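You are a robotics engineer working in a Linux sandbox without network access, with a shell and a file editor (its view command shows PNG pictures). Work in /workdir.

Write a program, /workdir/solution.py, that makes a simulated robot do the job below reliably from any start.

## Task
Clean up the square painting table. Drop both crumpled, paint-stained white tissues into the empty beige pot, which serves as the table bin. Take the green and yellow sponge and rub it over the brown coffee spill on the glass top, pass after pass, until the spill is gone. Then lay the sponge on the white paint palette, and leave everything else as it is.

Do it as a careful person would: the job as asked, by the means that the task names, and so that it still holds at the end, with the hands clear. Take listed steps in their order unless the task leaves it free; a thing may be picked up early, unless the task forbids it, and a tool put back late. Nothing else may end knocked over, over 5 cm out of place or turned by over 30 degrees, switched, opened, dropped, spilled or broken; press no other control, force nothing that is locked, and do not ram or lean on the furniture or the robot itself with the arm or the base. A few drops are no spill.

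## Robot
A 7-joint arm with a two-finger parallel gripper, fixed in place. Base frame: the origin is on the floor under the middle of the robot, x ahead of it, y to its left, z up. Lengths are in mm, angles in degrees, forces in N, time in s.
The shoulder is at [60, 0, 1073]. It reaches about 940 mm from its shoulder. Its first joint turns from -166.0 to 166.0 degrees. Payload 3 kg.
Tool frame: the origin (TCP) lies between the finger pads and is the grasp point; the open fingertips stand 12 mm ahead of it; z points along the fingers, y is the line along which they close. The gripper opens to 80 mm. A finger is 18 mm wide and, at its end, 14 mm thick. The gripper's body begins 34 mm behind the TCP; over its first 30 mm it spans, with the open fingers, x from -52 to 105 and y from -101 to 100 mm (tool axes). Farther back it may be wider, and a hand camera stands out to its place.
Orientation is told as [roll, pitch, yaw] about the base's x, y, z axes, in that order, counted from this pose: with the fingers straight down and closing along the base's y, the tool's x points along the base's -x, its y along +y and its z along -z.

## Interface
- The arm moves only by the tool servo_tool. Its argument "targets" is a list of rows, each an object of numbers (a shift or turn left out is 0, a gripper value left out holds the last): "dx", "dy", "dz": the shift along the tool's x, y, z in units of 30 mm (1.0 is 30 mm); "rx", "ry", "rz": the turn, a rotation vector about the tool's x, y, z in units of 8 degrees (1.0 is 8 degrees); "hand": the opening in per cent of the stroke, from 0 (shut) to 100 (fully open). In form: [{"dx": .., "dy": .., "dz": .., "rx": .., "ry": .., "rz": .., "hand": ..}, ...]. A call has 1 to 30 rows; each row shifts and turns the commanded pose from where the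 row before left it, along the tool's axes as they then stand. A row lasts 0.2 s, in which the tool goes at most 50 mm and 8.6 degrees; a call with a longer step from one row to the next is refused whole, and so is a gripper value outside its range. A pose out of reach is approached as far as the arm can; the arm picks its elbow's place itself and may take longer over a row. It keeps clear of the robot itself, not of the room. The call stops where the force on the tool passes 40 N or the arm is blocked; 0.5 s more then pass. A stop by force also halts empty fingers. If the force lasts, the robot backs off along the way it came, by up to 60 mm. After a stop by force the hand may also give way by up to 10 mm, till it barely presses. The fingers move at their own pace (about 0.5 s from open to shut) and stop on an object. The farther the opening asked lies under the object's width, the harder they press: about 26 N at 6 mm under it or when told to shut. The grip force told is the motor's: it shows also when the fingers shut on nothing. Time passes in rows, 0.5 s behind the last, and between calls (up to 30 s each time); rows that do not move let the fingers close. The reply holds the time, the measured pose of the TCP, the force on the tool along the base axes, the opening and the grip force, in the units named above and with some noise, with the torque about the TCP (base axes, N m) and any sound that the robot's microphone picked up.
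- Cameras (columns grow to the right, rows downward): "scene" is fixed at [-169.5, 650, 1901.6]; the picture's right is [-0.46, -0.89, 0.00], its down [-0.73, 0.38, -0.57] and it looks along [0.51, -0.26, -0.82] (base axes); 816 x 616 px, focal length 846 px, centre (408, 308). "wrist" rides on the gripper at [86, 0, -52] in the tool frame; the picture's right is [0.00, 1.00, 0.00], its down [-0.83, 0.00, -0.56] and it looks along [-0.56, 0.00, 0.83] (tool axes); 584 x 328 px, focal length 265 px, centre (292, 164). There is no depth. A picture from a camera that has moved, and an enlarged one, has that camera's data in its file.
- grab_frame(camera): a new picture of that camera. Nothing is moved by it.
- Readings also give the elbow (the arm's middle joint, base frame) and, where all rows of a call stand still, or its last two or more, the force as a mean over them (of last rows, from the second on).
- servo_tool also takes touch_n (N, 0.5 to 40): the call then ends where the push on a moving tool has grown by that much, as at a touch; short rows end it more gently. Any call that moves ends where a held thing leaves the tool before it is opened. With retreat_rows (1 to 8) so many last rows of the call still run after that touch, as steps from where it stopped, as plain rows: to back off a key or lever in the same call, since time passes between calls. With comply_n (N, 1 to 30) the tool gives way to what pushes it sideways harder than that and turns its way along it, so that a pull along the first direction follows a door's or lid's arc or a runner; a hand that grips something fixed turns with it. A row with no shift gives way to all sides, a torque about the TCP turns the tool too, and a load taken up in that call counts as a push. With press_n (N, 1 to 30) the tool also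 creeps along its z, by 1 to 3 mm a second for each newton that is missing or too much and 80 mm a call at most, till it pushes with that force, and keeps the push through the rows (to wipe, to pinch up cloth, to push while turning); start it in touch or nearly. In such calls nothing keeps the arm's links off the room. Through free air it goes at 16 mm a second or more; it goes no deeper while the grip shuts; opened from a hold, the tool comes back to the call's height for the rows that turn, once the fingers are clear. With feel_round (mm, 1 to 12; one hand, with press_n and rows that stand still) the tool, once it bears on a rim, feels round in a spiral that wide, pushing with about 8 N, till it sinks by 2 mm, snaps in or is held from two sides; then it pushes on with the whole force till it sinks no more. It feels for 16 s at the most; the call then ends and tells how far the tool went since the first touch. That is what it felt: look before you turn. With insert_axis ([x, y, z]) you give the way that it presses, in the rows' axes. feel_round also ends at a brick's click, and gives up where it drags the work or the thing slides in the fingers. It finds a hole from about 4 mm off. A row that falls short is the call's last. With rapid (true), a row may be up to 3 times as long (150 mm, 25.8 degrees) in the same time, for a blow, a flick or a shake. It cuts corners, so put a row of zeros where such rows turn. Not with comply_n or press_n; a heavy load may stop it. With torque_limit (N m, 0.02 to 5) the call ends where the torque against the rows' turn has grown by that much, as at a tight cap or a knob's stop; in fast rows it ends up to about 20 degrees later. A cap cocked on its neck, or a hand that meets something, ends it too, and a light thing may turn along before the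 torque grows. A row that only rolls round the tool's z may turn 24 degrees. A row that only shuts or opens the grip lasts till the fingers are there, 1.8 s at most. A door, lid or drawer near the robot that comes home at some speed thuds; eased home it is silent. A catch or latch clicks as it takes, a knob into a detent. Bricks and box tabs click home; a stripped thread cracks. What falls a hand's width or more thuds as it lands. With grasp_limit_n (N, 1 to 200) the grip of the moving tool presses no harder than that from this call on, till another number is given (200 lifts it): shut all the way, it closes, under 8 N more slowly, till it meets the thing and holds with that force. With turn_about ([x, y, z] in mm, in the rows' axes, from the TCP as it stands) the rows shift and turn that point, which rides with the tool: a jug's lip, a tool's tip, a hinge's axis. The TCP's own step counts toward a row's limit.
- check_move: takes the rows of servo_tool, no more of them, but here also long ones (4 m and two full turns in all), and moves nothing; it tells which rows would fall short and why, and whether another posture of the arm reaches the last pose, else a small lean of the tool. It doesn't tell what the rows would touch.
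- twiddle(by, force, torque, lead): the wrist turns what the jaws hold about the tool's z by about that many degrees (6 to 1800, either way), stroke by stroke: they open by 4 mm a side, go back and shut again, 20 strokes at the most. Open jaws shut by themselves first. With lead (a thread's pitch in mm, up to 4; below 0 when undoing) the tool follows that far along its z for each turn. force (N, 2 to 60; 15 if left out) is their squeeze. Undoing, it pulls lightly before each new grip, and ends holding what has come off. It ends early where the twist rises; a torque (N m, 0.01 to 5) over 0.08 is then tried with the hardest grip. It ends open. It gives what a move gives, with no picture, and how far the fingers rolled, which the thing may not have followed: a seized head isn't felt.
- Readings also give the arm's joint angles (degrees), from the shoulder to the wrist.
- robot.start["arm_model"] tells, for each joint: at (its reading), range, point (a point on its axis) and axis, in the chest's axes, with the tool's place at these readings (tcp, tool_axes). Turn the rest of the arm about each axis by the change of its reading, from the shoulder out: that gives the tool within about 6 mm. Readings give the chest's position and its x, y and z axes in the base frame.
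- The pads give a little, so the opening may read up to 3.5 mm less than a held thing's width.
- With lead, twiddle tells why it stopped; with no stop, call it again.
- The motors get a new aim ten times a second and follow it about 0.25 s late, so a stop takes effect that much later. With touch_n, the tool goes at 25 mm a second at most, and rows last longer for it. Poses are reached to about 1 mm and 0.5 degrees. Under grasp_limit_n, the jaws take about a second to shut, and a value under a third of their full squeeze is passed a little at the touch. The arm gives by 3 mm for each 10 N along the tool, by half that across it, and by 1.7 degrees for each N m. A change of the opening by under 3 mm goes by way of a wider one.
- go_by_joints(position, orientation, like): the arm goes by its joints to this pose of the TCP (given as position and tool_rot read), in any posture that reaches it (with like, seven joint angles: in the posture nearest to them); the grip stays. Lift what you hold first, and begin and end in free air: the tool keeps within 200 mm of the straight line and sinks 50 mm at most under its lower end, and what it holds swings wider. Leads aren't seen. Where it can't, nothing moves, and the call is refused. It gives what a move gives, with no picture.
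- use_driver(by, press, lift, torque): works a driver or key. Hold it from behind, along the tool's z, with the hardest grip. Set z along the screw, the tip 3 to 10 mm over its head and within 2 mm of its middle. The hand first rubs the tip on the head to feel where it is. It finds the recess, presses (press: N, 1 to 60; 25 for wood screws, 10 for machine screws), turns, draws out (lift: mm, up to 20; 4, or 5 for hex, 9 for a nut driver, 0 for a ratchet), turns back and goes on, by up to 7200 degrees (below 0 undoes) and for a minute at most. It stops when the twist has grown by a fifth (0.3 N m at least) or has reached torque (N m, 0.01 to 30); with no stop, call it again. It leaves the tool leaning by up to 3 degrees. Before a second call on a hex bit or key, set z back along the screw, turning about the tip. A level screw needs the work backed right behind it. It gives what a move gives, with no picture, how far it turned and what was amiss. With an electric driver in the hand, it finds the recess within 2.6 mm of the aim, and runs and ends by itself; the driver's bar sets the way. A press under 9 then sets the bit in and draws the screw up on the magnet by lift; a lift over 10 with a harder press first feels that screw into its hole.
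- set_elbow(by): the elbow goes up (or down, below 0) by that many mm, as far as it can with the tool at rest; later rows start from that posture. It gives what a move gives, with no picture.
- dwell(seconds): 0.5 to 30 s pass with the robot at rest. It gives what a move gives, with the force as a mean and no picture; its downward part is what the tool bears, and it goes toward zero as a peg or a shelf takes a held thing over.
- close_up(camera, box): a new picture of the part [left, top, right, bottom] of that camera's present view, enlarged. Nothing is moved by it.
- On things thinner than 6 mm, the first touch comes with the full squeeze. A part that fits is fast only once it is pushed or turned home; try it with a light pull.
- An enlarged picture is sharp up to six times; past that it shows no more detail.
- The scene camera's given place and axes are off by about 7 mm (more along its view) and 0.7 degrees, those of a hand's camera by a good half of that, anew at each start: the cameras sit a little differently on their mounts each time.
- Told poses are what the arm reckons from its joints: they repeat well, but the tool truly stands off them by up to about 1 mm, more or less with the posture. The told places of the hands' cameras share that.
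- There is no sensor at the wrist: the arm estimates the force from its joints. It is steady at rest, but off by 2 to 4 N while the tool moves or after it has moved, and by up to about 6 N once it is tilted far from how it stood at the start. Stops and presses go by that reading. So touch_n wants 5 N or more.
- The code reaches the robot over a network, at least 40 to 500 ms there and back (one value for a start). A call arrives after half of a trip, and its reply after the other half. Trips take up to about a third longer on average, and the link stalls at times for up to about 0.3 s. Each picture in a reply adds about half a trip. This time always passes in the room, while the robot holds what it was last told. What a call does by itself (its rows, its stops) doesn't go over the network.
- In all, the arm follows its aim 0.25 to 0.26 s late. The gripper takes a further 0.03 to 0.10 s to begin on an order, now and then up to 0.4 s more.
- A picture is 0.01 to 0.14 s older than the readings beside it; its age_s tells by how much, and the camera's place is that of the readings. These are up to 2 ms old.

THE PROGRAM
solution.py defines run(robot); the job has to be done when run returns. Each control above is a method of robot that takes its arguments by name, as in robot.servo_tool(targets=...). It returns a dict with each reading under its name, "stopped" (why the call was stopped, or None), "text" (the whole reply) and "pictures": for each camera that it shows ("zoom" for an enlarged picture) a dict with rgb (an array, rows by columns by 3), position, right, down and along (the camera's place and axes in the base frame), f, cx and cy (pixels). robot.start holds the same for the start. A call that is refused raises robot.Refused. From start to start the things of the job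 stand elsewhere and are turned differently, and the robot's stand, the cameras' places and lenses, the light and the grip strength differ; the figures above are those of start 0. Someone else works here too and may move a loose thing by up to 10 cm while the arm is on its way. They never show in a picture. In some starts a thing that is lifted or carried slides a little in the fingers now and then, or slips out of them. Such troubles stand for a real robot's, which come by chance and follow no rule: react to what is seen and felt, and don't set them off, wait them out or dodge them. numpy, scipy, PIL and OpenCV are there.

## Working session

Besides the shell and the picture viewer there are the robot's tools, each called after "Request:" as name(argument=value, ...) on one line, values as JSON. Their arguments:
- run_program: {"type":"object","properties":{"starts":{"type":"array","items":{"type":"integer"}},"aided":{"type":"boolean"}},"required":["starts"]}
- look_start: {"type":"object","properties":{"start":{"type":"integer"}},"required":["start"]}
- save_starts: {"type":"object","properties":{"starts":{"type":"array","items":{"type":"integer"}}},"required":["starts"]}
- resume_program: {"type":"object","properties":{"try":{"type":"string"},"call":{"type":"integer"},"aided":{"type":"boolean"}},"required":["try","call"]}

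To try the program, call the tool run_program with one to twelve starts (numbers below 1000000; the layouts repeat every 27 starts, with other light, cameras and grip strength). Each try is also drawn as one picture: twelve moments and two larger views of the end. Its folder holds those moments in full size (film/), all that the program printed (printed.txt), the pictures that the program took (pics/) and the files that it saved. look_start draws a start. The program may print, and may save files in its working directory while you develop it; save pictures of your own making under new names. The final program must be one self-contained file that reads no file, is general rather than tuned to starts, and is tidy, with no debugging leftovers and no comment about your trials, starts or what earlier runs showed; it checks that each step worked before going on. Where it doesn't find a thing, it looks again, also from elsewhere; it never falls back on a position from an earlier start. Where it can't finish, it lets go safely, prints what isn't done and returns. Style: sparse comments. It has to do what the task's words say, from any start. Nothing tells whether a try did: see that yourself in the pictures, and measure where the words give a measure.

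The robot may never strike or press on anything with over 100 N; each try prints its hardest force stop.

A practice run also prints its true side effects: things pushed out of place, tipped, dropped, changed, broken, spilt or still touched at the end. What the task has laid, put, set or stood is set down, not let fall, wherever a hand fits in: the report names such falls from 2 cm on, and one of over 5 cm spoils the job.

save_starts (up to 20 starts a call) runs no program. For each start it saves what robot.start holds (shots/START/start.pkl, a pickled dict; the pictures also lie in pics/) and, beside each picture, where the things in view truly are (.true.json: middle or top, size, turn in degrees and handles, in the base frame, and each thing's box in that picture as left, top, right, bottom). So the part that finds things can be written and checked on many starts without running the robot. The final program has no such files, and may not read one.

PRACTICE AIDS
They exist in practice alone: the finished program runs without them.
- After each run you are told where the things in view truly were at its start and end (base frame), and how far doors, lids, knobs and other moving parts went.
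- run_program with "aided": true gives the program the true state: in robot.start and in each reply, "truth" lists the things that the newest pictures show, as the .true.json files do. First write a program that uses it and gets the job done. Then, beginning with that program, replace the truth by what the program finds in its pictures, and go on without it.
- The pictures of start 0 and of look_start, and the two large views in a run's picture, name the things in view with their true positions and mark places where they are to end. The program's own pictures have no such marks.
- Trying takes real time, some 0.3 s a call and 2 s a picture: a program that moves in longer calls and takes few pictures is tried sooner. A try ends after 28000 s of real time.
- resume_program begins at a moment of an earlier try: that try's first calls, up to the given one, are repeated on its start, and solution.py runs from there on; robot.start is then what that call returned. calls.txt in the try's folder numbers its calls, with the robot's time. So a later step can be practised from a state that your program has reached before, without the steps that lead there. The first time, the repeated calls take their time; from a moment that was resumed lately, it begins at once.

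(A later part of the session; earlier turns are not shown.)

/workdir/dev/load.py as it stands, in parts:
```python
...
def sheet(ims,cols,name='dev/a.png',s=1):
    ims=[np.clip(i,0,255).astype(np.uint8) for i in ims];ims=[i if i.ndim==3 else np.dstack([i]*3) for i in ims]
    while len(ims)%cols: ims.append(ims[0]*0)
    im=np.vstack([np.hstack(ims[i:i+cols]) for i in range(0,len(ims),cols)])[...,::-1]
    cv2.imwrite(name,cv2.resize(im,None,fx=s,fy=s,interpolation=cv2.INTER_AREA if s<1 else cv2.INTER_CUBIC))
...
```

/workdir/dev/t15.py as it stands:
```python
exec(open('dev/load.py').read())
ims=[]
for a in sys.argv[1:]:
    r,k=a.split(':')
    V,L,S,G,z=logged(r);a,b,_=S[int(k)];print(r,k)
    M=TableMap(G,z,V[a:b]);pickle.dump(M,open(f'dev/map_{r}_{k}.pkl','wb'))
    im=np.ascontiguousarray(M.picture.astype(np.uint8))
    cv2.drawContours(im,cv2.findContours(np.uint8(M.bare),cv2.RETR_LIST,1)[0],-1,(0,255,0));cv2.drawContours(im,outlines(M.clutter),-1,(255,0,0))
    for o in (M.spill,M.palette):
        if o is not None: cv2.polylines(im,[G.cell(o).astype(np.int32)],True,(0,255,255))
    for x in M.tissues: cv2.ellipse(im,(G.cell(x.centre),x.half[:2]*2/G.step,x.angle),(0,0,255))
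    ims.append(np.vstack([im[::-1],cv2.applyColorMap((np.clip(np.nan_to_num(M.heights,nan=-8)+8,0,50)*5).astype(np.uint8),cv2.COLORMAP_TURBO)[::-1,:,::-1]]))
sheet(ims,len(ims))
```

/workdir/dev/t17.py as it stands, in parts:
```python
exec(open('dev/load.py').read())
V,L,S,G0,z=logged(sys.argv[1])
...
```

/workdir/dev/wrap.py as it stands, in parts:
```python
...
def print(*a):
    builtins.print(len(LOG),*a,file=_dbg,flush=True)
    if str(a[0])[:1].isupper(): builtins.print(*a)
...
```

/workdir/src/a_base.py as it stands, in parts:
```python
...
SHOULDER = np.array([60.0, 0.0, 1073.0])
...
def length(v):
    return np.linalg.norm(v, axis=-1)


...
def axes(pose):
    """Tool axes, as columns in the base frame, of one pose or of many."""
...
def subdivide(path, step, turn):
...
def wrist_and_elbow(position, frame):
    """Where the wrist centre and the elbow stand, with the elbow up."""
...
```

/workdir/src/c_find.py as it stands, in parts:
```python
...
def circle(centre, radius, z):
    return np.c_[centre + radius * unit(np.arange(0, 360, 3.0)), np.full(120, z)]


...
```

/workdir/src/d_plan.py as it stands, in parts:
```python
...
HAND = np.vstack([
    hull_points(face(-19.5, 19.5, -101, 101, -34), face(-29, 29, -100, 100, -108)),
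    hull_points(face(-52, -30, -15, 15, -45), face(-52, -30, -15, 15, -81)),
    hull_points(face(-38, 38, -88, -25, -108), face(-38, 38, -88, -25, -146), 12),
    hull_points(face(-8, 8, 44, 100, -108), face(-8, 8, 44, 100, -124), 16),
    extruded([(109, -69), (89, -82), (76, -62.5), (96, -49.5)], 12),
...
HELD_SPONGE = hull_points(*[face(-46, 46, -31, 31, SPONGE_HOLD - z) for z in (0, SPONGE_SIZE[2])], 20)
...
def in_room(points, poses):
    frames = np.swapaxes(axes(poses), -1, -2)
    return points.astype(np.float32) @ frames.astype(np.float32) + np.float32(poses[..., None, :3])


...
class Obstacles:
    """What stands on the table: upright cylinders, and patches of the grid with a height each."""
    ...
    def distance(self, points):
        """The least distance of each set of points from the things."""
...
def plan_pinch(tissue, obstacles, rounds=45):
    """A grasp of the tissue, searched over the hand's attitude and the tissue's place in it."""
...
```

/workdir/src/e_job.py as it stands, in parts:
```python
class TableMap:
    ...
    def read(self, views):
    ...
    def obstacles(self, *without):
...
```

View /workdir/dev/a.png

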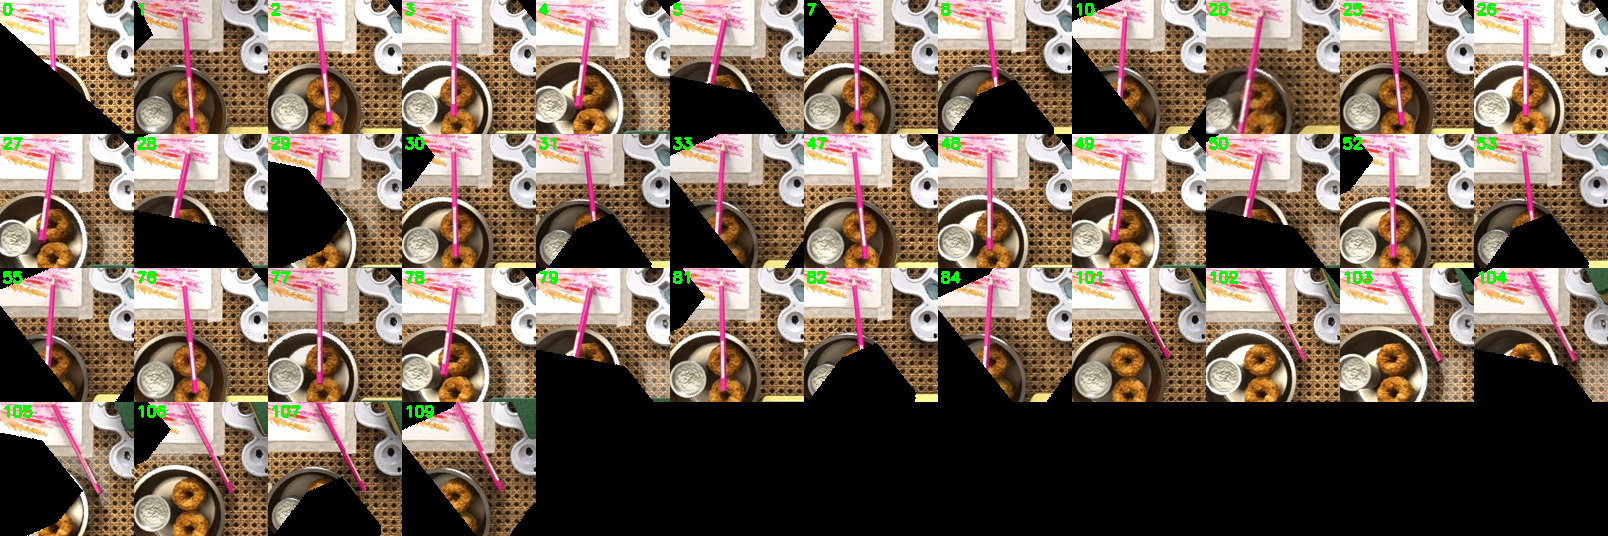

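```bash
cd /workdir && cat > dev/t18.py <<'E'
exec(open('dev/load.py').read())
L,S=pickle.load(open('runs/010_start42/log.pkl','rb'))
pen=np.linspace([343,410,810],[323,570,753],40);bowl=circle(np.array([317,415.]),67,782)
from scipy.spatial.distance import cdist
for i in [*range(65,76),*range(94,101)]:
    P=subdivide([L[i][0],L[i+1][0]],10,5) if i in(99,) else L[i][0][None]
    h=in_room(HAND,P).reshape(-1,3);s=in_room(HELD_SPONGE,P).reshape(-1,3)
    print(i,L[i][0].round(),cdist(h,pen).min().round(),cdist(s,pen).min().round(),cdist(s,bowl).min().round())
sheet([L[i][1]['rgb'] for i in (75,94,97,98,99,100)],3,s=0.8)
E
python3 dev/t18.py
```

```text
65 [433. 350. 844.  -0.   1. 180.] 98.0 53.0 40.0
66 [517. 361. 807.  -0.  -0. 206.] 121.0 126.0 85.0
67 [498. 352. 806.  -0.  -0. 206.] 102.0 112.0 71.0
68 [479. 342. 807.   0.   0. 206.] 81.0 101.0 58.0
69 [461. 334. 807.  -0.  -0. 206.] 65.0 93.0 49.0
70 [442. 325. 806.  -0.  -0. 206.] 48.0 89.0 41.0
71 [514. 368. 806.  -0.  -0. 206.] 120.0 121.0 80.0
72 [496. 357. 806.   0.   0. 206.] 100.0 108.0 67.0
73 [477. 349. 806.   0.   0. 206.] 81.0 95.0 53.0
74 [459. 340. 807.  -0.  -0. 206.] 64.0 87.0 43.0
75 [440. 330. 807.   0.   0. 206.] 47.0 83.0 36.0
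94 [433. 352. 844.   0.  -0. 180.] 97.0 53.0 39.0
95 [509. 378. 807.  -0.  -0. 206.] 117.0 114.0 73.0
96 [486. 366. 807.   0.   0. 206.] 94.0 95.0 54.0
97 [464. 356. 807.  -0.  -0. 206.] 72.0 81.0 39.0
98 [440. 344. 806.   0.   0. 206.] 50.0 72.0 26.0
99 [419. 334. 807.   0.   0. 206.] 35.0 36.0 1.0
100 [474. 575. 806.  -0.  -0. 205.] 131.0 101.0 104.0
```

View /workdir/dev/a.png

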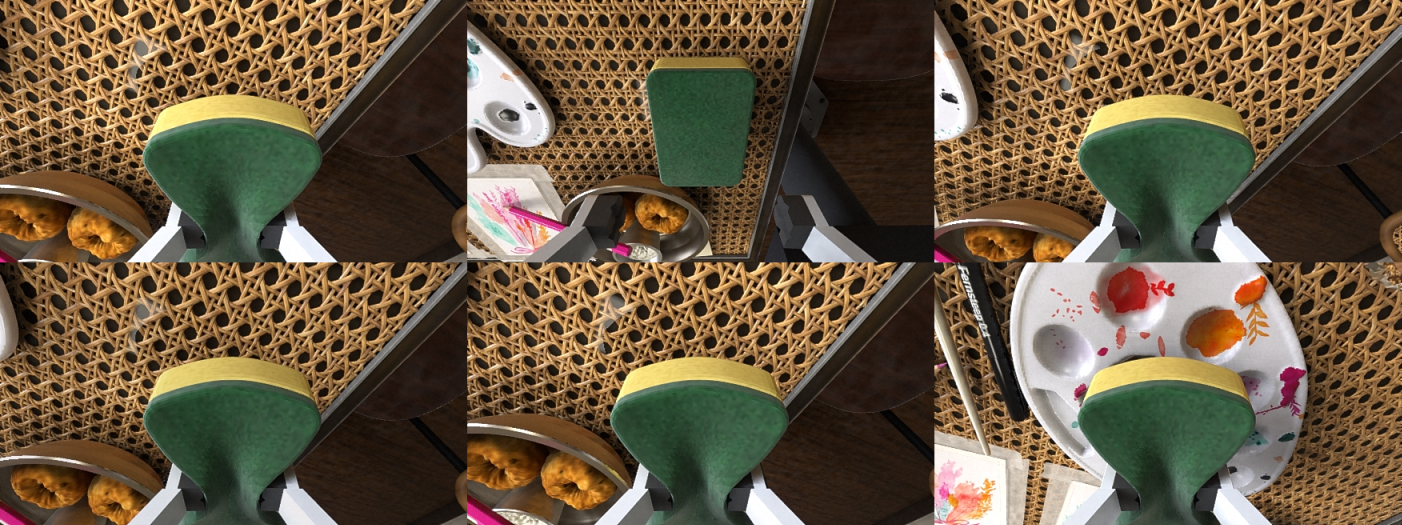

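```bash
cd /workdir && python3 dev/t15.py 010_start41:1 010_start42:3 010_start56:2 | grep -v cand; cp dev/a.png dev/b.png; python3 dev/t15.py 010_start43:1 010_start46:2 010_start61:1 >/dev/null; grep -E "pinch|parking|lifted|easier" runs/010_start43/dbg.txt | cut -c1-150; cat > dev/t19.py <<'E'
exec(open('dev/load.py').read())
M=pickle.load(open('dev/map_010_start41_1.pkl','rb'));t=M.tissues[0]
O=M.obstacles(t,M.pot);p=plan_pinch(t,O);print(p,axes(p.pose).T@(t.centre-p.pose[:3]))
P=p.pose[None];w,e=wrist_and_elbow(P[:,:3],axes(P));print(w,e,length(w-SHOULDER))
for v in O.vessels:
    o=Obstacles(M.table,[v],M.grid,[])
    print(v.centre,v.radius,v.top,o.distance(in_room(HAND,P)),[o.distance((w+k*(e-w))[None]) for k in (0,.15,.3)])
E
python3 dev/t19.py; grep -n "" runs/010_start41/calls.txt | awk '/grab_frame/{n++; if(n==65||n==66)print}'
```

```text
010_start41 1
010_start42 3
010_start56 2
21 pinch [579.7 407.9 767.8  13.8  26.2  62.3] 14.4 6.2 [-0.9 -0.1  5.7]
23   lifted 6.8
43 pinch [680.6 410.1 770.5   4.5   4.9 -13.4] 2.5 35.6 [-7.5 10.6  8.8]
43 easier Plan(pose=array([694.1, 417.1, 767.4,  -4.1,  23.3,  99.9]), gap=57.13212667737414, room=25.112430572509766, cost=2.3957666248916007)
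43   parking [ 38.6 -10.4] 5.2 1.0
43   parking [34.6 20. ] 5.2 1.3
43   parking [ 29.8 111.1] 2.5 80.0
43   parking [  0. 115.] 2.4 9.4
43   parking [27.5 47.6] 4.7 1.6
63 pinch [692.  413.7 767.4  -7.3   1.5   4.7] 16.3 4.9 [0.5 4.8 4.4]
65   lifted 7.8
106   lifted 25.2
135   lifted 25.8
Plan(pose=array([709.82, 505.55, 775.03,   0.33,  13.42, 150.57]), gap=77.25873906163206, room=8.400566101074219, cost=20.719726644888887) [ 0.05 -0.12 12.  ]
[[634.04 412.18 965.11]] [[ 325.19  190.41 1063.71]] [714.88]
[596.84 741.83] 54.0 950.8737636991762 [100.] [array([100.]), array([100.]), array([100.])]
[619.13 472.82] 36.89196746173004 893.1201594811427 [8.4] [array([76.4]), array([100.]), array([100.])]
[639.14 604.44] 54.0 950.8737636991762 [24.76] [array([100.]), array([100.]), array([100.])]
159:159 277.3 s grab_frame
169:169 297.7 s grab_frame
```

View /workdir/dev/b.png

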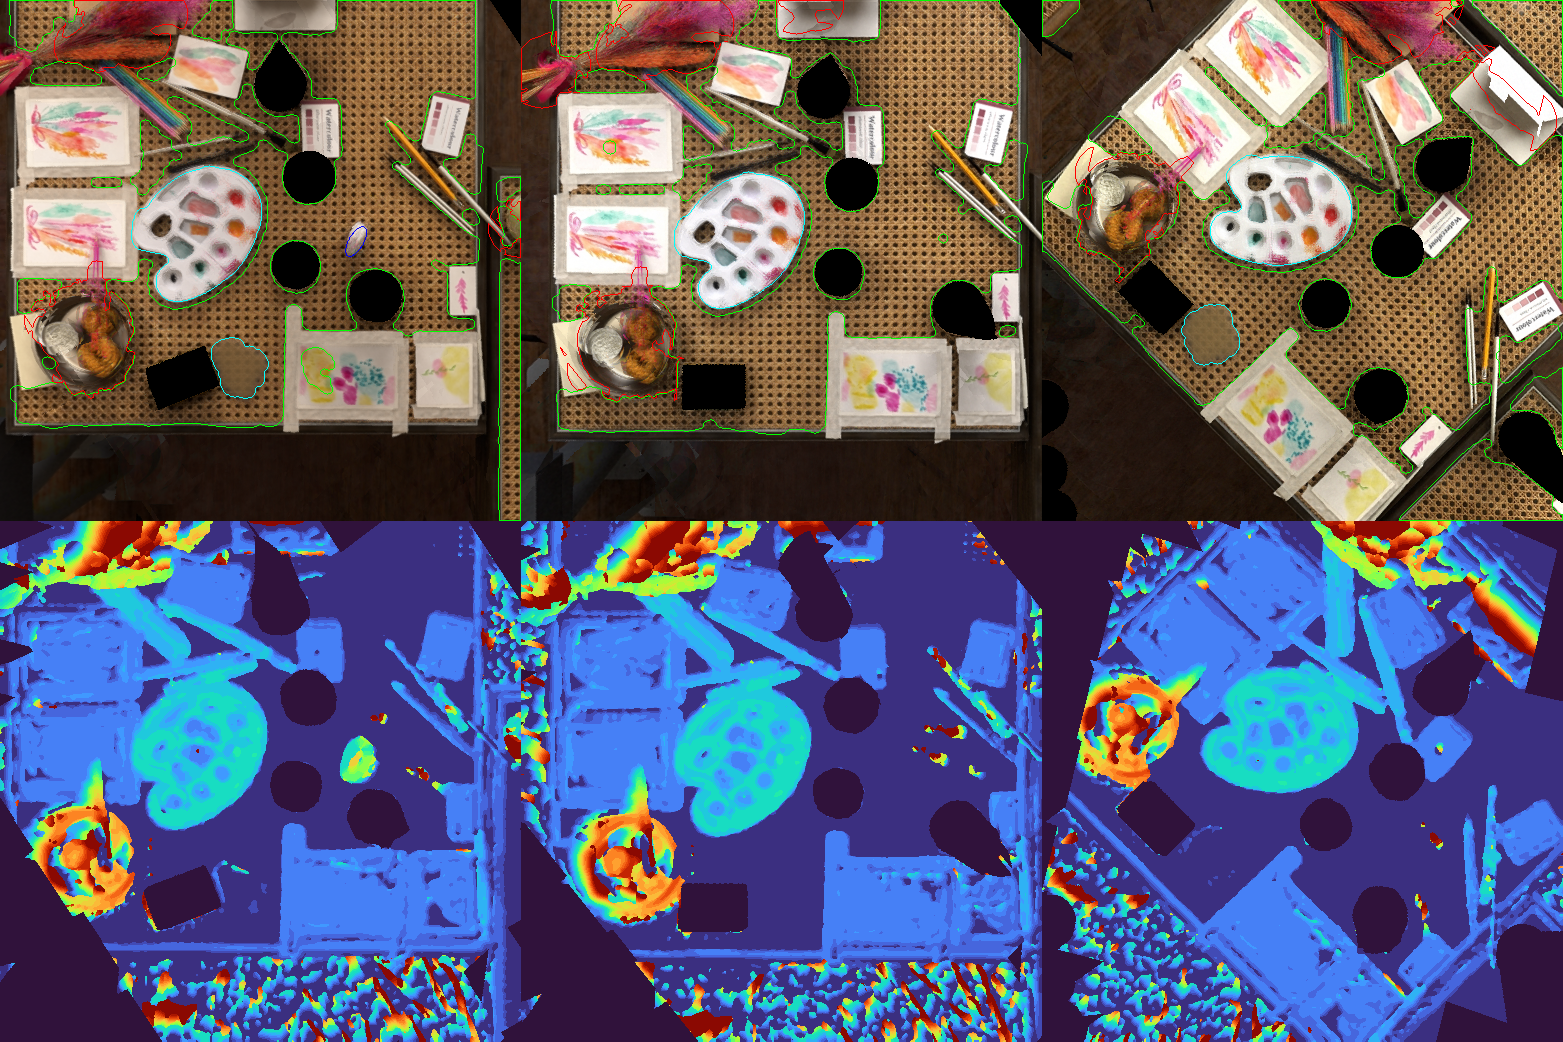

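```bash
cd /workdir && wc src/*.py dev/*.py && cat src/a_base.py src/b_view.py
```

```text
  172   745  6364 src/a_base.py
  176   811  7622 src/b_view.py
  290  1810 14221 src/c_find.py
  303  1893 15039 src/d_plan.py
  457  2151 21993 src/e_job.py
   55   181  3151 dev/clear.py
   21    57   967 dev/geo.py
   36   118  2080 dev/lib0.py
   33   112  1617 dev/load.py
   15    56   749 dev/run_c.py
   17    34   863 dev/run_e.py
   32    48  1535 dev/run_w.py
   10    37   661 dev/sum.py
   11    29   565 dev/t1.py
    9    26   394 dev/t10.py
   13    22   521 dev/t11.py
   25    47  1292 dev/t12.py
   21    43  1317 dev/t13.py
   18    46   821 dev/t14.py
   13    28   812 dev/t15.py
   14    27   626 dev/t16.py
    8    14   334 dev/t17.py
    9    24   581 dev/t18.py
    7    14   445 dev/t19.py
    5    18   313 dev/t2.py
   25    77  1222 dev/t3.py
   19    45  1073 dev/t4.py
   28    64  1389 dev/t5.py
   17    43  1087 dev/t6.py
   22    64  1699 dev/t7.py
    6    25   671 dev/t8.py
    5    22   222 dev/t9.py
    9    17   275 dev/wrap.py
 1901  8748 92521 total
"""Clean the painting table: bin the tissues, wipe up the spill, lay the sponge on the palette.

Lengths are in mm and angles in degrees. A pose is [x, y, z, tilt_x, tilt_y, yaw]: the hand is
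turned by yaw about the vertical, then leaned so that its fingers point toward (tilt_x, tilt_y).
"""
from contextlib import suppress
from copy import copy
from dataclasses import dataclass, replace
from itertools import combinations

import cv2
import numpy as np
from scipy import ndimage
from scipy.optimize import least_squares, minimize
from scipy.spatial.transform import Rotation

FINGERS_DOWN = np.diag([-1.0, 1.0, -1.0])
SHOULDER = np.array([60.0, 0.0, 1073.0])
LENS = np.array([86.0, 0.0, -52.0])
STROKE = 80.0
USUAL_TABLE_HEIGHT = 750.0
SPONGE_SIZE = np.array([90.0, 60.0, 32.0])
TISSUE_HALF = np.array([24.0, 13.5, 12.5])
POT_HEIGHT = 100.0
PALETTE_HEIGHT = 9.0
RIM_GAP = 26.0
TISSUE_COUNT = 2
SPONGE_HOLD = 24.0
SPONGE_LIFT = 32.0
TISSUE_GRIP, SPONGE_GRIP, POT_GRIP = 10.0, 17.0, 200.0
WIPE_PUSH = 6.0
# Each row of views: how far out from the table's middle the camera stands and aims, and how far aside.
SURVEY_ROWS = [(-70, -150, (130, 0, -130)), (-30, 0, (-180, -60, 60, 180)), (100, 100, (180, 60, -60, -180)),
               (230, 200, (-180, -60, 60, 180)), (330, 370, (70, -70, -210))]
REST = {"dx": 0.0}
DEBUG = True
LOG, SURVEYS = [], []
np.set_printoptions(suppress=True, precision=1, linewidth=200, legacy='1.25')


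class Unfinished(Exception):
    """A step that cannot be completed."""


def unit(degrees):
    a = np.radians(degrees)
    return np.stack([np.cos(a), np.sin(a)], -1)


def heading(v):
    return np.degrees(np.arctan2(v[..., 1], v[..., 0]))


def length(v):
    return np.linalg.norm(v, axis=-1)


def azimuth(point):
    return heading(np.asarray(point)[..., :2] - SHOULDER[:2])


def axes(pose):
    """Tool axes, as columns in the base frame, of one pose or of many."""
    pose = np.asarray(pose, float)
    zero = np.zeros_like(pose[..., 0])
    lean = Rotation.from_rotvec(np.stack([pose[..., 4], -pose[..., 3], zero], -1), degrees=True)
    turn = Rotation.from_rotvec(np.stack([zero, zero, pose[..., 5]], -1), degrees=True)
    return (lean * turn).as_matrix() @ FINGERS_DOWN


def shifted(pose, by):
    pose = np.array(pose, float)
    pose[:len(by)] += by
    return pose


def at_height(pose, z):
    return shifted(pose, [0, 0, z - pose[2]])


def subdivide(path, step, turn):
    poses = [np.asarray(path[0], float)]
    for goal in path[1:]:
        change = goal - poses[-1]
        count = max(length(change[:3]) / step, length(change[3:]) / turn)
        poses.extend(np.linspace(poses[-1], goal, int(np.ceil(count)) + 1)[1:])
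    return np.array(poses)


def rows_along(poses):
    frames = axes(poses)
    rows = []
    for i in range(len(poses) - 1):
        shift = frames[i].T @ (poses[i + 1, :3] - poses[i, :3]) / 30
        turn = Rotation.from_matrix(frames[i].T @ frames[i + 1]).as_rotvec(degrees=True) / 8
        rows.append(dict(zip(("dx", "dy", "dz", "rx", "ry", "rz"), map(float, [*shift, *turn]))))
    return rows


def wrist_and_elbow(position, frame):
    """Where the wrist centre and the elbow stand, with the elbow up."""
    upper_arm, forearm = 326.6, 392.8
    along = frame[..., 2]
    hub = wrist = position - 207 * along
    for _ in range(3):
        out = wrist - SHOULDER
        span = np.clip(length(out), 150, 715)
        rise = np.arctan2(out[..., 2], length(out[..., :2]))
        rise = rise + np.arccos((upper_arm**2 + span**2 - forearm**2) / (2 * upper_arm * span))
        elbow = SHOULDER + upper_arm * np.concatenate(
            [np.cos(rise)[..., None] * unit(heading(out)), np.sin(rise)[..., None]], -1)
        side = hub - elbow
        side = side - (side * along).sum(-1, keepdims=True) * along
        wrist = hub - 88 * side / (length(side)[..., None] + 1e-6)
    return wrist, elbow


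def overreach(poses, limit=700):
    poses = np.asarray(poses, float)
    wrist, _ = wrist_and_elbow(poses[..., :3], axes(poses))
    return np.maximum(length(wrist - SHOULDER) - limit, 0)


class Arm:
    def __init__(self, robot):
        self.robot = robot
        self.pose = np.zeros(6)
        self.note(robot.start)

    def note(self, reply):
        turn = Rotation.from_euler("xyz", reply["tool_rot"], degrees=True)
        along = turn.apply([0, 0, -1])
        tilt = np.degrees(np.arccos(np.clip(-along[2], -1, 1))) * unit(heading(along))
        lean = Rotation.from_rotvec([tilt[1], -tilt[0], 0], degrees=True)
        yaw = (lean.inv() * turn).as_rotvec(degrees=True)[2]
        self.joints = joints = reply["joint angles"]
        near = azimuth(reply["position"]) - joints[6] - joints[4] * np.cos(np.radians(joints[5]))
        self.pose = np.array([*reply["position"], *tilt, near + (yaw - near + 180) % 360 - 180])
        self.gap = reply["finger_gap"]
        self.force = np.array(reply["contact_force"], float)
        self.stopped = reply["stopped"]
        self.reply = reply

    def run_rows(self, rows, **options):
        for i in range(0, len(rows), 30):
            self.note(self.robot.servo_tool(targets=rows[i:i + 30], **options))
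            if self.stopped:
                return False
        return True

    def move(self, *path, step=35.0, turn=7.5, settle=0, **options):
        """Go through the poses; False if the move was stopped."""
        rows = rows_along(subdivide([self.pose, *path], step, turn))
        return self.run_rows(rows + [REST] * settle, **options)

    def set_gap(self, gap, **options):
        hand = float(np.clip(100 * gap / STROKE, 0, 100))
        self.run_rows([{"hand": hand}, REST, REST, REST], **options)

    def raise_elbow(self):
        if abs(self.joints[2]) > 25:
            self.note(self.robot.set_elbow(by=200))

    def untwist(self):
        """Bring the arm back into its upright plane; for use high over the table."""
        _, lean, twist, bend, _, nod, _ = self.joints
        if abs(twist) > 35:
            ahead = azimuth(self.pose)
            like = [ahead, lean * np.cos(np.radians(twist)), 0, bend, 0, nod, ahead - self.pose[5]]
            with suppress(self.robot.Refused):
                self.note(self.robot.go_by_joints(position=self.reply["position"], like=list(map(float, like)),
                                                  orientation=self.reply["tool_rot"]))


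class Grid:
    """A square, level raster in the base frame: columns run along x, rows along y."""

    def __init__(self, centre, half, step):
        self.step = step
        self.size = int(round(2 * half / step)) + 1
        self.origin = np.asarray(centre, float)[:2] - half

    def place(self, cell):
        return self.origin + self.step * np.asarray(cell, float)

    def cell(self, place):
        return (np.asarray(place)[..., :2] - self.origin) / self.step

    def places(self):
        return self.place(np.dstack(np.meshgrid(*[np.arange(self.size)] * 2)))

    def filled(self, outline):
        mask = np.zeros((self.size, self.size), np.uint8)
        return cv2.fillPoly(mask, [self.cell(outline).round().astype(np.int32)], 1) > 0


class View:
    def __init__(self, picture, pose=None, gap=STROKE):
        self.rgb = np.ascontiguousarray(picture["rgb"], np.uint8)
        self.told_position = np.array(picture["position"], float)
        told = np.column_stack([picture[k] for k in ("right", "down", "along")])
        self.told_frame = Rotation.from_matrix(told).as_matrix()
        self.lens = np.array([[picture["f"], 0, picture["cx"] - 0.5],
                              [0, picture["f"], picture["cy"] - 0.5], [0, 0, 1]])
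        self.correct(np.zeros(6))
        self.usable = np.ones(self.rgb.shape[:2], np.uint8)
        if pose is not None:
            for side in (-1, 1):
                finger = [(x, side * (gap / 2 + y), z) for x in (-13, 13)
                          for y, z in ((-7, 17), (20, 17), (-7, -25), (35, -25))]
                self.hide(pose[:3] + np.array(finger) @ axes(pose).T)

    def correct(self, mount):
        """Apply a mounting error: a shift and a turn in the camera's own axes."""
        self.position = self.told_position + self.told_frame @ mount[:3]
        self.frame = self.told_frame @ Rotation.from_rotvec(mount[3:], degrees=True).as_matrix()

    def project(self, points):
        seen = (np.asarray(points) - self.position) @ self.frame @ self.lens.T
        return seen[..., :2] / np.maximum(seen[..., 2:], 1.0)

    def rays(self, pixels):
        rays = np.c_[pixels, np.ones(len(pixels))] @ np.linalg.inv(self.lens).T @ self.frame.T
        return rays / length(rays)[:, None]

    def outline(self, points):
        mask = np.zeros(self.rgb.shape[:2], np.uint8)
        pixels = np.clip(self.project(points), -5000, 5000).round().astype(np.int32)
        return cv2.fillConvexPoly(mask, cv2.convexHull(pixels), 1)

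    def hide(self, points):
        self.usable[self.outline(points) > 0] = 0

    def flatten(self, image, grid, z):
        """The image as it lies on the level plane at height z."""
        plane = np.array([[grid.step, 0, grid.origin[0]], [0, grid.step, grid.origin[1]], [0, 0, z]])
        plane[:, 2] -= self.position
        return cv2.warpPerspective(image, self.lens @ self.frame.T @ plane, (grid.size, grid.size),
                                   flags=cv2.INTER_LINEAR | cv2.WARP_INVERSE_MAP)

    def sample(self, image, points):
        pixels = self.project(points)
        return ndimage.map_coordinates(image, [pixels[..., 1], pixels[..., 0]], order=1, output=float)


def disc(radius):
    size = 2 * int(round(radius)) + 1
    return cv2.getStructuringElement(cv2.MORPH_ELLIPSE, (size, size))


def blur(image, sigma):
    return cv2.GaussianBlur(np.asarray(image, np.float32), (0, 0), sigma)


def outlines(mask):
    found, _ = cv2.findContours(mask.astype(np.uint8), cv2.RETR_EXTERNAL, cv2.CHAIN_APPROX_NONE)
    return sorted(found, key=cv2.contourArea, reverse=True)


def area(outline):
    return cv2.contourArea(np.float32(outline))


def depth_in(outline, point):
    """How far the point lies inside the outline; negative outside."""
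    return cv2.pointPolygonTest(np.float32(outline), (float(point[0]), float(point[1])), True)


def greenness(rgb):
    r, g, b = np.moveaxis(blur(rgb, 0.7), -1, 0)
    return ((g > 1.18 * r + 3) & (g > 1.08 * b)).astype(np.float32)


def work_area(scene):
    """The middle of the table top round the sponge in the scene picture, or None."""
    grid = Grid(SHOULDER, 1000, 3.0)
    green = scene.flatten(greenness(scene.rgb), grid, USUAL_TABLE_HEIGHT + SPONGE_SIZE[2]) > 0.5
    best, misfit = None, 45.0
    for outline in outlines(cv2.morphologyEx(green.astype(np.uint8), cv2.MORPH_OPEN, disc(3))):
        middle, sides, _ = cv2.minAreaRect(outline)
        error = length(np.sort(sides)[::-1] * grid.step - SPONGE_SIZE[:2])
        if error < misfit:
            best, misfit = grid.place(middle), error
    if best is None:
        return None
    flat = blur(scene.flatten(scene.rgb, grid, USUAL_TABLE_HEIGHT), 4)
    places = grid.places()
    near = length(places - best) < 380
    top = near & (flat[..., 0] > 0.4 * np.percentile(flat[near][:, 0], 95))
    top &= flat[..., 0] > 1.3 * flat[..., 2]
    return places[top].mean(0) if top.any() else best


def camera_pose(eye, target, yaw):
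    """A reachable pose with the hand camera at or near eye and the target in its view."""
    eye, top = np.array(eye, float), -unit(yaw)
    for _ in range(80):
        off_plumb = np.degrees(np.arctan2((target[:2] - eye[:2]) @ top, eye[2] - target[2]))
        pose = np.array([0, 0, 0, *np.clip(28 + off_plumb, 0, 42) * top, yaw])
        pose[:3] = eye - axes(pose) @ LENS
        if not overreach(pose):
            break
        eye[:2] -= 10 * unit(azimuth(eye))
    return pose


def calibrate(views):
    """The hand camera's mounting error and the table's height, from points seen in two views."""
    sift, matcher = cv2.SIFT_create(), cv2.BFMatcher()
    features = [sift.detectAndCompute(np.ascontiguousarray(v.rgb[..., 2]), v.usable) for v in views]
    pairs = []
    for i, j in combinations(range(len(views)), 2):
        (spots_i, codes_i), (spots_j, codes_j) = features[i], features[j]
        if min(len(spots_i), len(spots_j)) < 2:
            continue
        matches = [a for a, b in matcher.knnMatch(codes_i, codes_j, k=2) if a.distance < 0.6 * b.distance]
        if matches:
            pixels = [[*spots_i[m.queryIdx].pt, *spots_j[m.trainIdx].pt] for m in matches]
            pairs.append((views[i], views[j], np.array(pixels) - 0.25))

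    def cross_rays(mount):
        for view in views:
            view.correct(mount)
        misses, heights = [], []
        for one, other, pixels in pairs:
            a, b = one.rays(pixels[:, :2]), other.rays(pixels[:, 2:])
            normal, base = np.cross(a, b), other.position - one.position
            misses.append(normal @ base / length(normal))
            reach = (np.cross(base, b) * normal).sum(1) / length(normal)**2
            heights.append(one.position[2] + reach * a[:, 2])
        return np.concatenate(misses), np.concatenate(heights)

    def errors(guess):
        misses, heights = cross_rays(guess[:6])
        return np.r_[misses[sound], 0.25 * (heights[level] - guess[6]), guess[:3] / 10, guess[3:6]]

    if sum(len(pair[2]) for pair in pairs) < 40:
        raise Unfinished("the hand camera shows too little of the table")
    guess = np.zeros(7)
    for tolerance, band in ((15, 0), (2, 5), (1.5, 3)):
        misses, heights = cross_rays(guess[:6])
        sound = np.abs(misses) < tolerance
        levels = np.linspace(*np.percentile(heights[sound], [3, 40]), 100)
        guess[6] = levels[np.exp(-((heights[sound] - levels[:, None]) / 2)**2).sum(1).argmax()]
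        level = sound & (np.abs(heights - guess[6]) < band)
        guess = least_squares(errors, guess, loss="cauchy", f_scale=0.5).x
    cross_rays(guess[:6])
    return guess[:6], guess[6]
```

```bash
cd /workdir && cat src/c_find.py
```

```text
@dataclass(eq=False)
class Vessel:
    """An upright cylinder to keep clear of, and the ring by which it is seen."""
    centre: np.ndarray
    radius: float
    top: float
    ring_radius: float
    ring_z: float
    ring_sign: int
    is_pot: bool = False

    def gone_from(self, view):
        ring = circle(self.centre, self.ring_radius, self.ring_z)
        seen = view.sample(view.usable, ring) > 0.99
        if DEBUG and seen.mean() > 0.7: print('  ring', self.centre.round(), round(self.ring_sign * view.sample(ridges(view), ring)[seen].mean(), 2))
        return seen.mean() > 0.7 and self.ring_sign * view.sample(ridges(view), ring)[seen].mean() < 0.1


@dataclass(eq=False)
class Lump:
    """An oblong thing: its middle, the heading of its long side, and its half sizes."""
    centre: np.ndarray
    angle: float
    half: np.ndarray

    def spread(self):
        return Rotation.from_euler("z", self.angle, degrees=True).as_matrix() * self.half

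    def corners(self):
        signs = [(x, y, z) for z in (-1, 1) for x, y in ((1, 1), (-1, 1), (-1, -1), (1, -1))]
        return self.centre + np.array(signs) @ self.spread().T

    def shown(self, view, image, scale):
        """The mean of the image over the middle of the thing."""
        inside = view.outline(self.centre + scale * (self.corners() - self.centre)) > 0
        return image[inside].mean() if inside.any() else 0.0


def circle(centre, radius, z):
    return np.c_[centre + radius * unit(np.arange(0, 360, 3.0)), np.full(120, z)]


def ramp(value, low, high):
    return np.clip((value - low) / (high - low), 0, 1).astype(np.float32)


def ridges(view):
    """Positive on thin bright lines, negative on thin dark ones."""
    grey = np.log(view.rgb.mean(2) + 15)
    return np.tanh((blur(grey, 0.8) - blur(grey, 2.5)) / 0.12) * view.usable


def paleness(rgb):
    rgb = blur(rgb, 0.7) + 1
    white = rgb[rgb[..., 2] >= np.percentile(rgb[..., 2], 98)].mean(0)
    r, g, b = np.moveaxis(rgb / np.clip(white, 0.8 * white[0], 1.05 * white[0]), -1, 0)
    return ramp(np.minimum(b, g) / r, 0.6, 0.74) * ramp(b, 0.2, 0.32)


def focus(views, images, grid, z, prior=0.01):
    """The mean of the images on a level plane, in which only things at that height are sharp."""
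    total = sum(v.flatten(image * v.usable, grid, z) for v, image in zip(views, images))
    return total / (prior + sum(v.flatten(v.usable.astype(np.float32), grid, z) for v in views))


def best_rings(views, grid, heights, radii):
    """For bright and for dark rings: the score, radius and height of the best one at each cell."""
    lines = [ridges(v) for v in views]
    span = int(max(radii) / grid.step) + 2
    distance = np.hypot(*np.mgrid[-span:span + 1, -span:span + 1]) * grid.step
    best = np.zeros((2, grid.size, grid.size, 3), np.float32)
    for z in heights:
        plane = focus(views, lines, grid, z, prior=min(1.0, 0.1 * len(views)))
        for radius in radii:
            ring = ramp(-np.abs(distance - radius), -grid.step, 0)
            score = cv2.filter2D(plane, -1, ring / ring.sum())
            for layer, signed in zip(best, (score, -score)):
                better = signed > np.maximum(layer[..., 0], 0.1)
                layer[better, 0] = signed[better]
                layer[better, 1:] = radius, z
    return best


def polish(cost, guess, steps):
    simplex = guess + np.vstack([np.zeros(len(steps)), np.diag(steps)])
    options = {"initial_simplex": simplex, "xatol": 0.05, "fatol": 1e-4}
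    result = minimize(cost, guess, method="Nelder-Mead", options=options)
    return result.x, result.fun


def find_vessels(views, grid, table):
    """The pot, by its bright rim, and the glasses, by their dark rims or the edge of the drink."""
    rings = best_rings(views, grid, table + np.arange(88, 156, 3), np.arange(31, 41, 1.5))
    lines = [ridges(v) for v in views]
    vessels = []
    while rings[..., 0].max() > 0.29:
        dark, row, column = np.unravel_index(rings[..., 0].argmax(), rings.shape[:3])

        def misfit(q):
            ring = circle(q[:2], q[2], q[3])
            return (2 * dark - 1) * sum(v.sample(line, ring).mean() for v, line in zip(views, lines))

        fit, _ = polish(misfit, np.r_[grid.place([column, row]), rings[dark, row, column, 1:]], [1] * 4)
        rings[:, length(grid.places() - grid.place([column, row])) < 70] = 0
        centre, radius, top = fit[:2], fit[2], fit[3]
        ring = radius, top, 1 - 2 * dark
        if not dark and radius > 36 and abs(top - table - POT_HEIGHT) < 6:
            vessels.append(Vessel(centre, radius + 2.3, top, *ring, not any(v.is_pot for v in vessels)))
        elif top - table > 130:
            vessels.append(Vessel(centre, radius + (1.1 if dark else 4.0), top + 1.5, *ring))
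        else:
            # A clear rim or a straw may stand unseen above and outside the edge of the drink.
            vessels.append(Vessel(centre, 54.0, table + 200, *ring))
    return vessels


def find_pot_again(view, pot):
    """The middle of the pot's rim in one view, at or near where it last stood, or None."""
    grid = Grid(pot.centre, 165, 1.5)
    scores = best_rings([view], grid, [pot.ring_z], [pot.ring_radius])[0, ..., 0]
    if DEBUG: print('  pot again', round(scores.max(), 2), grid.place(np.unravel_index(scores.argmax(), scores.shape)[::-1]) - pot.centre)
    if scores.max() < 0.36:
        return None
    return grid.place(np.unravel_index(scores.argmax(), scores.shape)[::-1])


def pot_contents(view, pot, table):
    """The log brightness, place by place, of what lies in the pot."""
    grid = Grid(pot.centre, 36, 1.0)
    grey = blur(view.flatten(np.float32(view.rgb.mean(2)), grid, table + 25), 1.5)
    return np.log(grey + 12)[length(grid.places() - pot.centre) < 30]


def height_map(views, grid, table):
    """Heights over the glass top by a sweep of level planes; NaN where too few views see the place."""
    layers = []
    for view in views:
        r, g, b = np.moveaxis(np.log(blur(view.rgb, 0.7) + 20), -1, 0)
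        texture = 0.3 * np.tanh((b - blur(b, 5)) / 0.25)
        layers.append(np.dstack([texture, 1.3 * (b - r), 1.3 * (g - r), np.ones_like(r)])
                      * view.usable[..., None])
    squares = [(layer[..., :3]**2).sum(2) for layer in layers]
    levels = np.r_[np.arange(-6, 40, 2.0), np.arange(40, 70, 4.0)]
    costs = []
    for level in levels:
        sums = sum(v.flatten(layer, grid, table + level) for v, layer in zip(views, layers))
        square = sum(v.flatten(image, grid, table + level) for v, image in zip(views, squares))
        count = sums[..., 3]
        scatter = np.maximum(square - (sums[..., :3]**2).sum(2) / np.maximum(count, 1), 0)
        spread = np.sqrt((scatter + 0.01) / (np.maximum(count - 1, 0) + 0.1))
        costs.append(blur(spread, 3 / grid.step) * (1 + 0.005 * level) + 0.012 * ramp(level, 8, 12))
    heights = levels[np.argmin(costs, 0)].astype(np.float32)
    heights[sum(v.flatten(v.usable, grid, table + 15) for v in views) < 3] = np.nan
    return heights


def oval(grid, centre, angle, half):
    """The distance of every cell from an oval's edge, roughly; negative inside."""
    offset = grid.places() - centre
    reach = np.hypot(offset @ unit(angle) / half[0], offset @ unit(angle + 90) / half[1])
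    return (length(offset) + 1e-6 * half[1]) * (1 - 1 / (reach + 1e-6))


def oval_filter(grid, centre, angle, half):
    edge = oval(grid, centre, angle, half)
    inside = ramp(-edge, -1, 1)
    around = ramp(-edge, -8, -6) - inside
    return inside / inside.sum() - around / around.sum()


def find_tissues(views, grid, table, heights, level, palette):
    """Pale, oblong lumps that stand clear of level ground round them; the clearest come first."""
    known = np.nan_to_num(heights)
    raised = cv2.dilate(ramp(blur(known, 1), 10, 14) * (known < 38), disc(1))
    likely = raised * focus(views, [paleness(v.rgb) for v in views], grid, table + 14)
    patch = Grid([0, 0], 54, grid.step)
    angles = np.arange(0, 180, 15)
    scores = np.array([cv2.filter2D(likely, -1, oval_filter(patch, 0, a, TISSUE_HALF)) for a in angles])
    layers = [np.float32(layer) for layer in (likely, known, level, ~np.isnan(heights))]
    tissues = []
    while scores.max() > 0.4:
        turn, row, column = np.unravel_index(scores.argmax(), scores.shape)
        place = grid.place([column, row])
        near, near_heights, near_level, seen = (
            cv2.getRectSubPix(layer, (patch.size,) * 2, (float(column), float(row))) for layer in layers)

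        def misfit(q):
            odd_size = np.sum((np.log(np.abs(q[3:]) / TISSUE_HALF[:2]))**2)
            return 0.5 * odd_size - (near * oval_filter(patch, q[:2], q[2], q[3:])).sum()

        fit, cost = polish(misfit, np.r_[0, 0, angles[turn], TISSUE_HALF[:2]], [2, 2, 8, 2, 2])
        scores[:, oval(grid, place, angles[turn], TISSUE_HALF) < 11] = 0
        edge = oval(patch, fit[:2], fit[2], fit[3:])
        top = np.percentile(near_heights[edge < 0], 85)
        around = (edge > 12) & (edge < 26)
        open_ground = near_level[around].sum() / (seen[around].sum() + 1)
        on_palette = palette is not None and depth_in(palette, place) > -10 and top > 27
        ground = min(top - 23, PALETTE_HEIGHT) if on_palette else 0
        if DEBUG and -cost > 0.48 and open_ground > 0.22: print('   cand', (place + fit[:2]).round(1), fit[2:].round(1), '%.2f top %d open %.2f' % (-cost, top, open_ground))
        if -cost > 0.54 and min(fit[3:]) > 10 and 15 < top - ground < 27.5 and open_ground > 0.3:
            centre = np.r_[place + fit[:2], table + ground + TISSUE_HALF[2]]
            tissues.append(Lump(centre, fit[2], np.r_[fit[3:], TISSUE_HALF[2]]))
    return tissues


def find_palette(views, grid, table, heights):
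    """The outline of a large pale plate that stands a little over the glass, or None."""
    pale = focus(views, [paleness(v.rgb) for v in views], grid, table + PALETTE_HEIGHT) > 0.5
    plate = (pale & (heights >= 4) & (heights <= 12)).astype(np.uint8)
    filled = cv2.drawContours(np.zeros_like(plate), outlines(cv2.morphologyEx(
        plate, cv2.MORPH_CLOSE, disc(4 / grid.step))), -1, 1, -1)
    for outline in outlines(cv2.morphologyEx(filled, cv2.MORPH_OPEN, disc(16 / grid.step))):
        if 15000 < cv2.contourArea(outline) * grid.step**2 < 36000:
            return grid.place(outline[:, 0])
    return None


def find_sponge(views, grid, table):
    """The sponge, by its green top; it lies on the glass or on the palette."""
    greens = [greenness(v.rgb) for v in views]
    planes = [(focus(views, greens, grid, ground + SPONGE_SIZE[2] - 3), ground)
              for ground in (table, table + PALETTE_HEIGHT)]
    green = np.uint8(np.maximum(planes[0][0], planes[1][0]) > 0.6)
    for outline in outlines(cv2.morphologyEx(green, cv2.MORPH_OPEN, disc(3))):
        near = cv2.dilate(cv2.drawContours(np.zeros_like(green), [outline], -1, 1, -1), disc(4))
        plane, ground = max(planes, key=lambda p: (near * p[0]**3).sum() / (near * p[0]).sum())
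        for top in outlines(cv2.morphologyEx(np.uint8(near * plane > 0.6), cv2.MORPH_OPEN, disc(3)))[:1]:
            middle, sides, angle = cv2.minAreaRect(top)
            if np.abs(np.sort(sides)[::-1] * grid.step - SPONGE_SIZE[:2]).max() < 12:
                centre = np.r_[grid.place(middle), ground + SPONGE_SIZE[2] / 2]
                return Lump(centre, angle + 90 * (sides[0] < sides[1]), SPONGE_SIZE / 2)
    return None


def mosaic(views, grid, z):
    """The median of the views on a level plane, which is free of glare; black where none sees it."""
    layers = np.array([v.flatten(v.rgb, grid, z) for v in views], np.int16)
    seen = np.array([v.flatten(v.usable.astype(np.float32), grid, z) > 0.99 for v in views])
    layers[~seen] = 999
    middle = np.maximum(seen.sum(0) - 1, 0) // 2
    picture = np.take_along_axis(np.sort(layers, 0), middle[None, ..., None], 0)[0]
    return np.float32(picture * seen.any(0)[..., None])


def evenness(picture, grid):
    """Near 1 on plain surfaces, low where the cane under the glass shows its dark holes."""
    grey, probe = blur(picture[..., :2].mean(2), 1 / grid.step) + 4, disc(9 / grid.step)
    return cv2.morphologyEx(grey, cv2.MORPH_OPEN, probe) / cv2.morphologyEx(grey, cv2.MORPH_CLOSE, probe)


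def coffee_coloured(picture, grid, cane, smoothing=2):
    """Where the picture has about the mean colour of the cane, as the spill has."""
    colour = blur(picture, smoothing / grid.step) + 1
    tint = np.log(colour / colour[cane].mean(0))
    return (np.abs(tint[..., 1]) < 0.6) & (np.abs(tint - tint[..., 1:2]).max(2) < 0.25)


def find_cane(picture, grid, heights):
    colour = blur(picture, 3 / grid.step)
    return (evenness(picture, grid) < 0.58) & (heights < 2) & (colour[..., 0] > 1.3 * colour[..., 2] + 8)


def find_spill(picture, grid, heights, cane):
    """The outline of the brown film that veils the cane, or None."""
    film = np.uint8(coffee_coloured(picture, grid, cane) & (evenness(picture, grid) > 0.66))
    best, most = None, 0.15
    for outline in outlines(cv2.morphologyEx(film, cv2.MORPH_OPEN, disc(12 / grid.step))):
        inside = cv2.drawContours(np.zeros_like(film), [outline], -1, 1, -1)
        around = cv2.dilate(inside, disc(15 / grid.step)) > inside
        area = inside.sum() * grid.step**2
        score = cane[around].mean() * (heights[inside > 0] < 4).mean() * min(1, area / 4000)
        if score > most and area < 16000:
            best, most = grid.place(outline[:, 0]), score
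    return best


def find_traces(views, grid, table, region):
    """The places in the region where close views still show a film over the cane."""
    traces = np.zeros_like(region)
    for view in views:
        picture = mosaic([view], grid, table - 2)
        seen = region & (cv2.erode(np.uint8(picture.any(2)), disc(4 / grid.step)) > 0)
        if seen.any():
            even = evenness(picture, grid)
            clear = min(np.percentile(even[seen], 30), 0.38)
            film = seen & coffee_coloured(picture, grid, seen) & (even > clear + 0.12)
            traces |= cv2.morphologyEx(np.uint8(film), cv2.MORPH_OPEN, disc(4 / grid.step)) > 0
    return grid.places()[traces]
```

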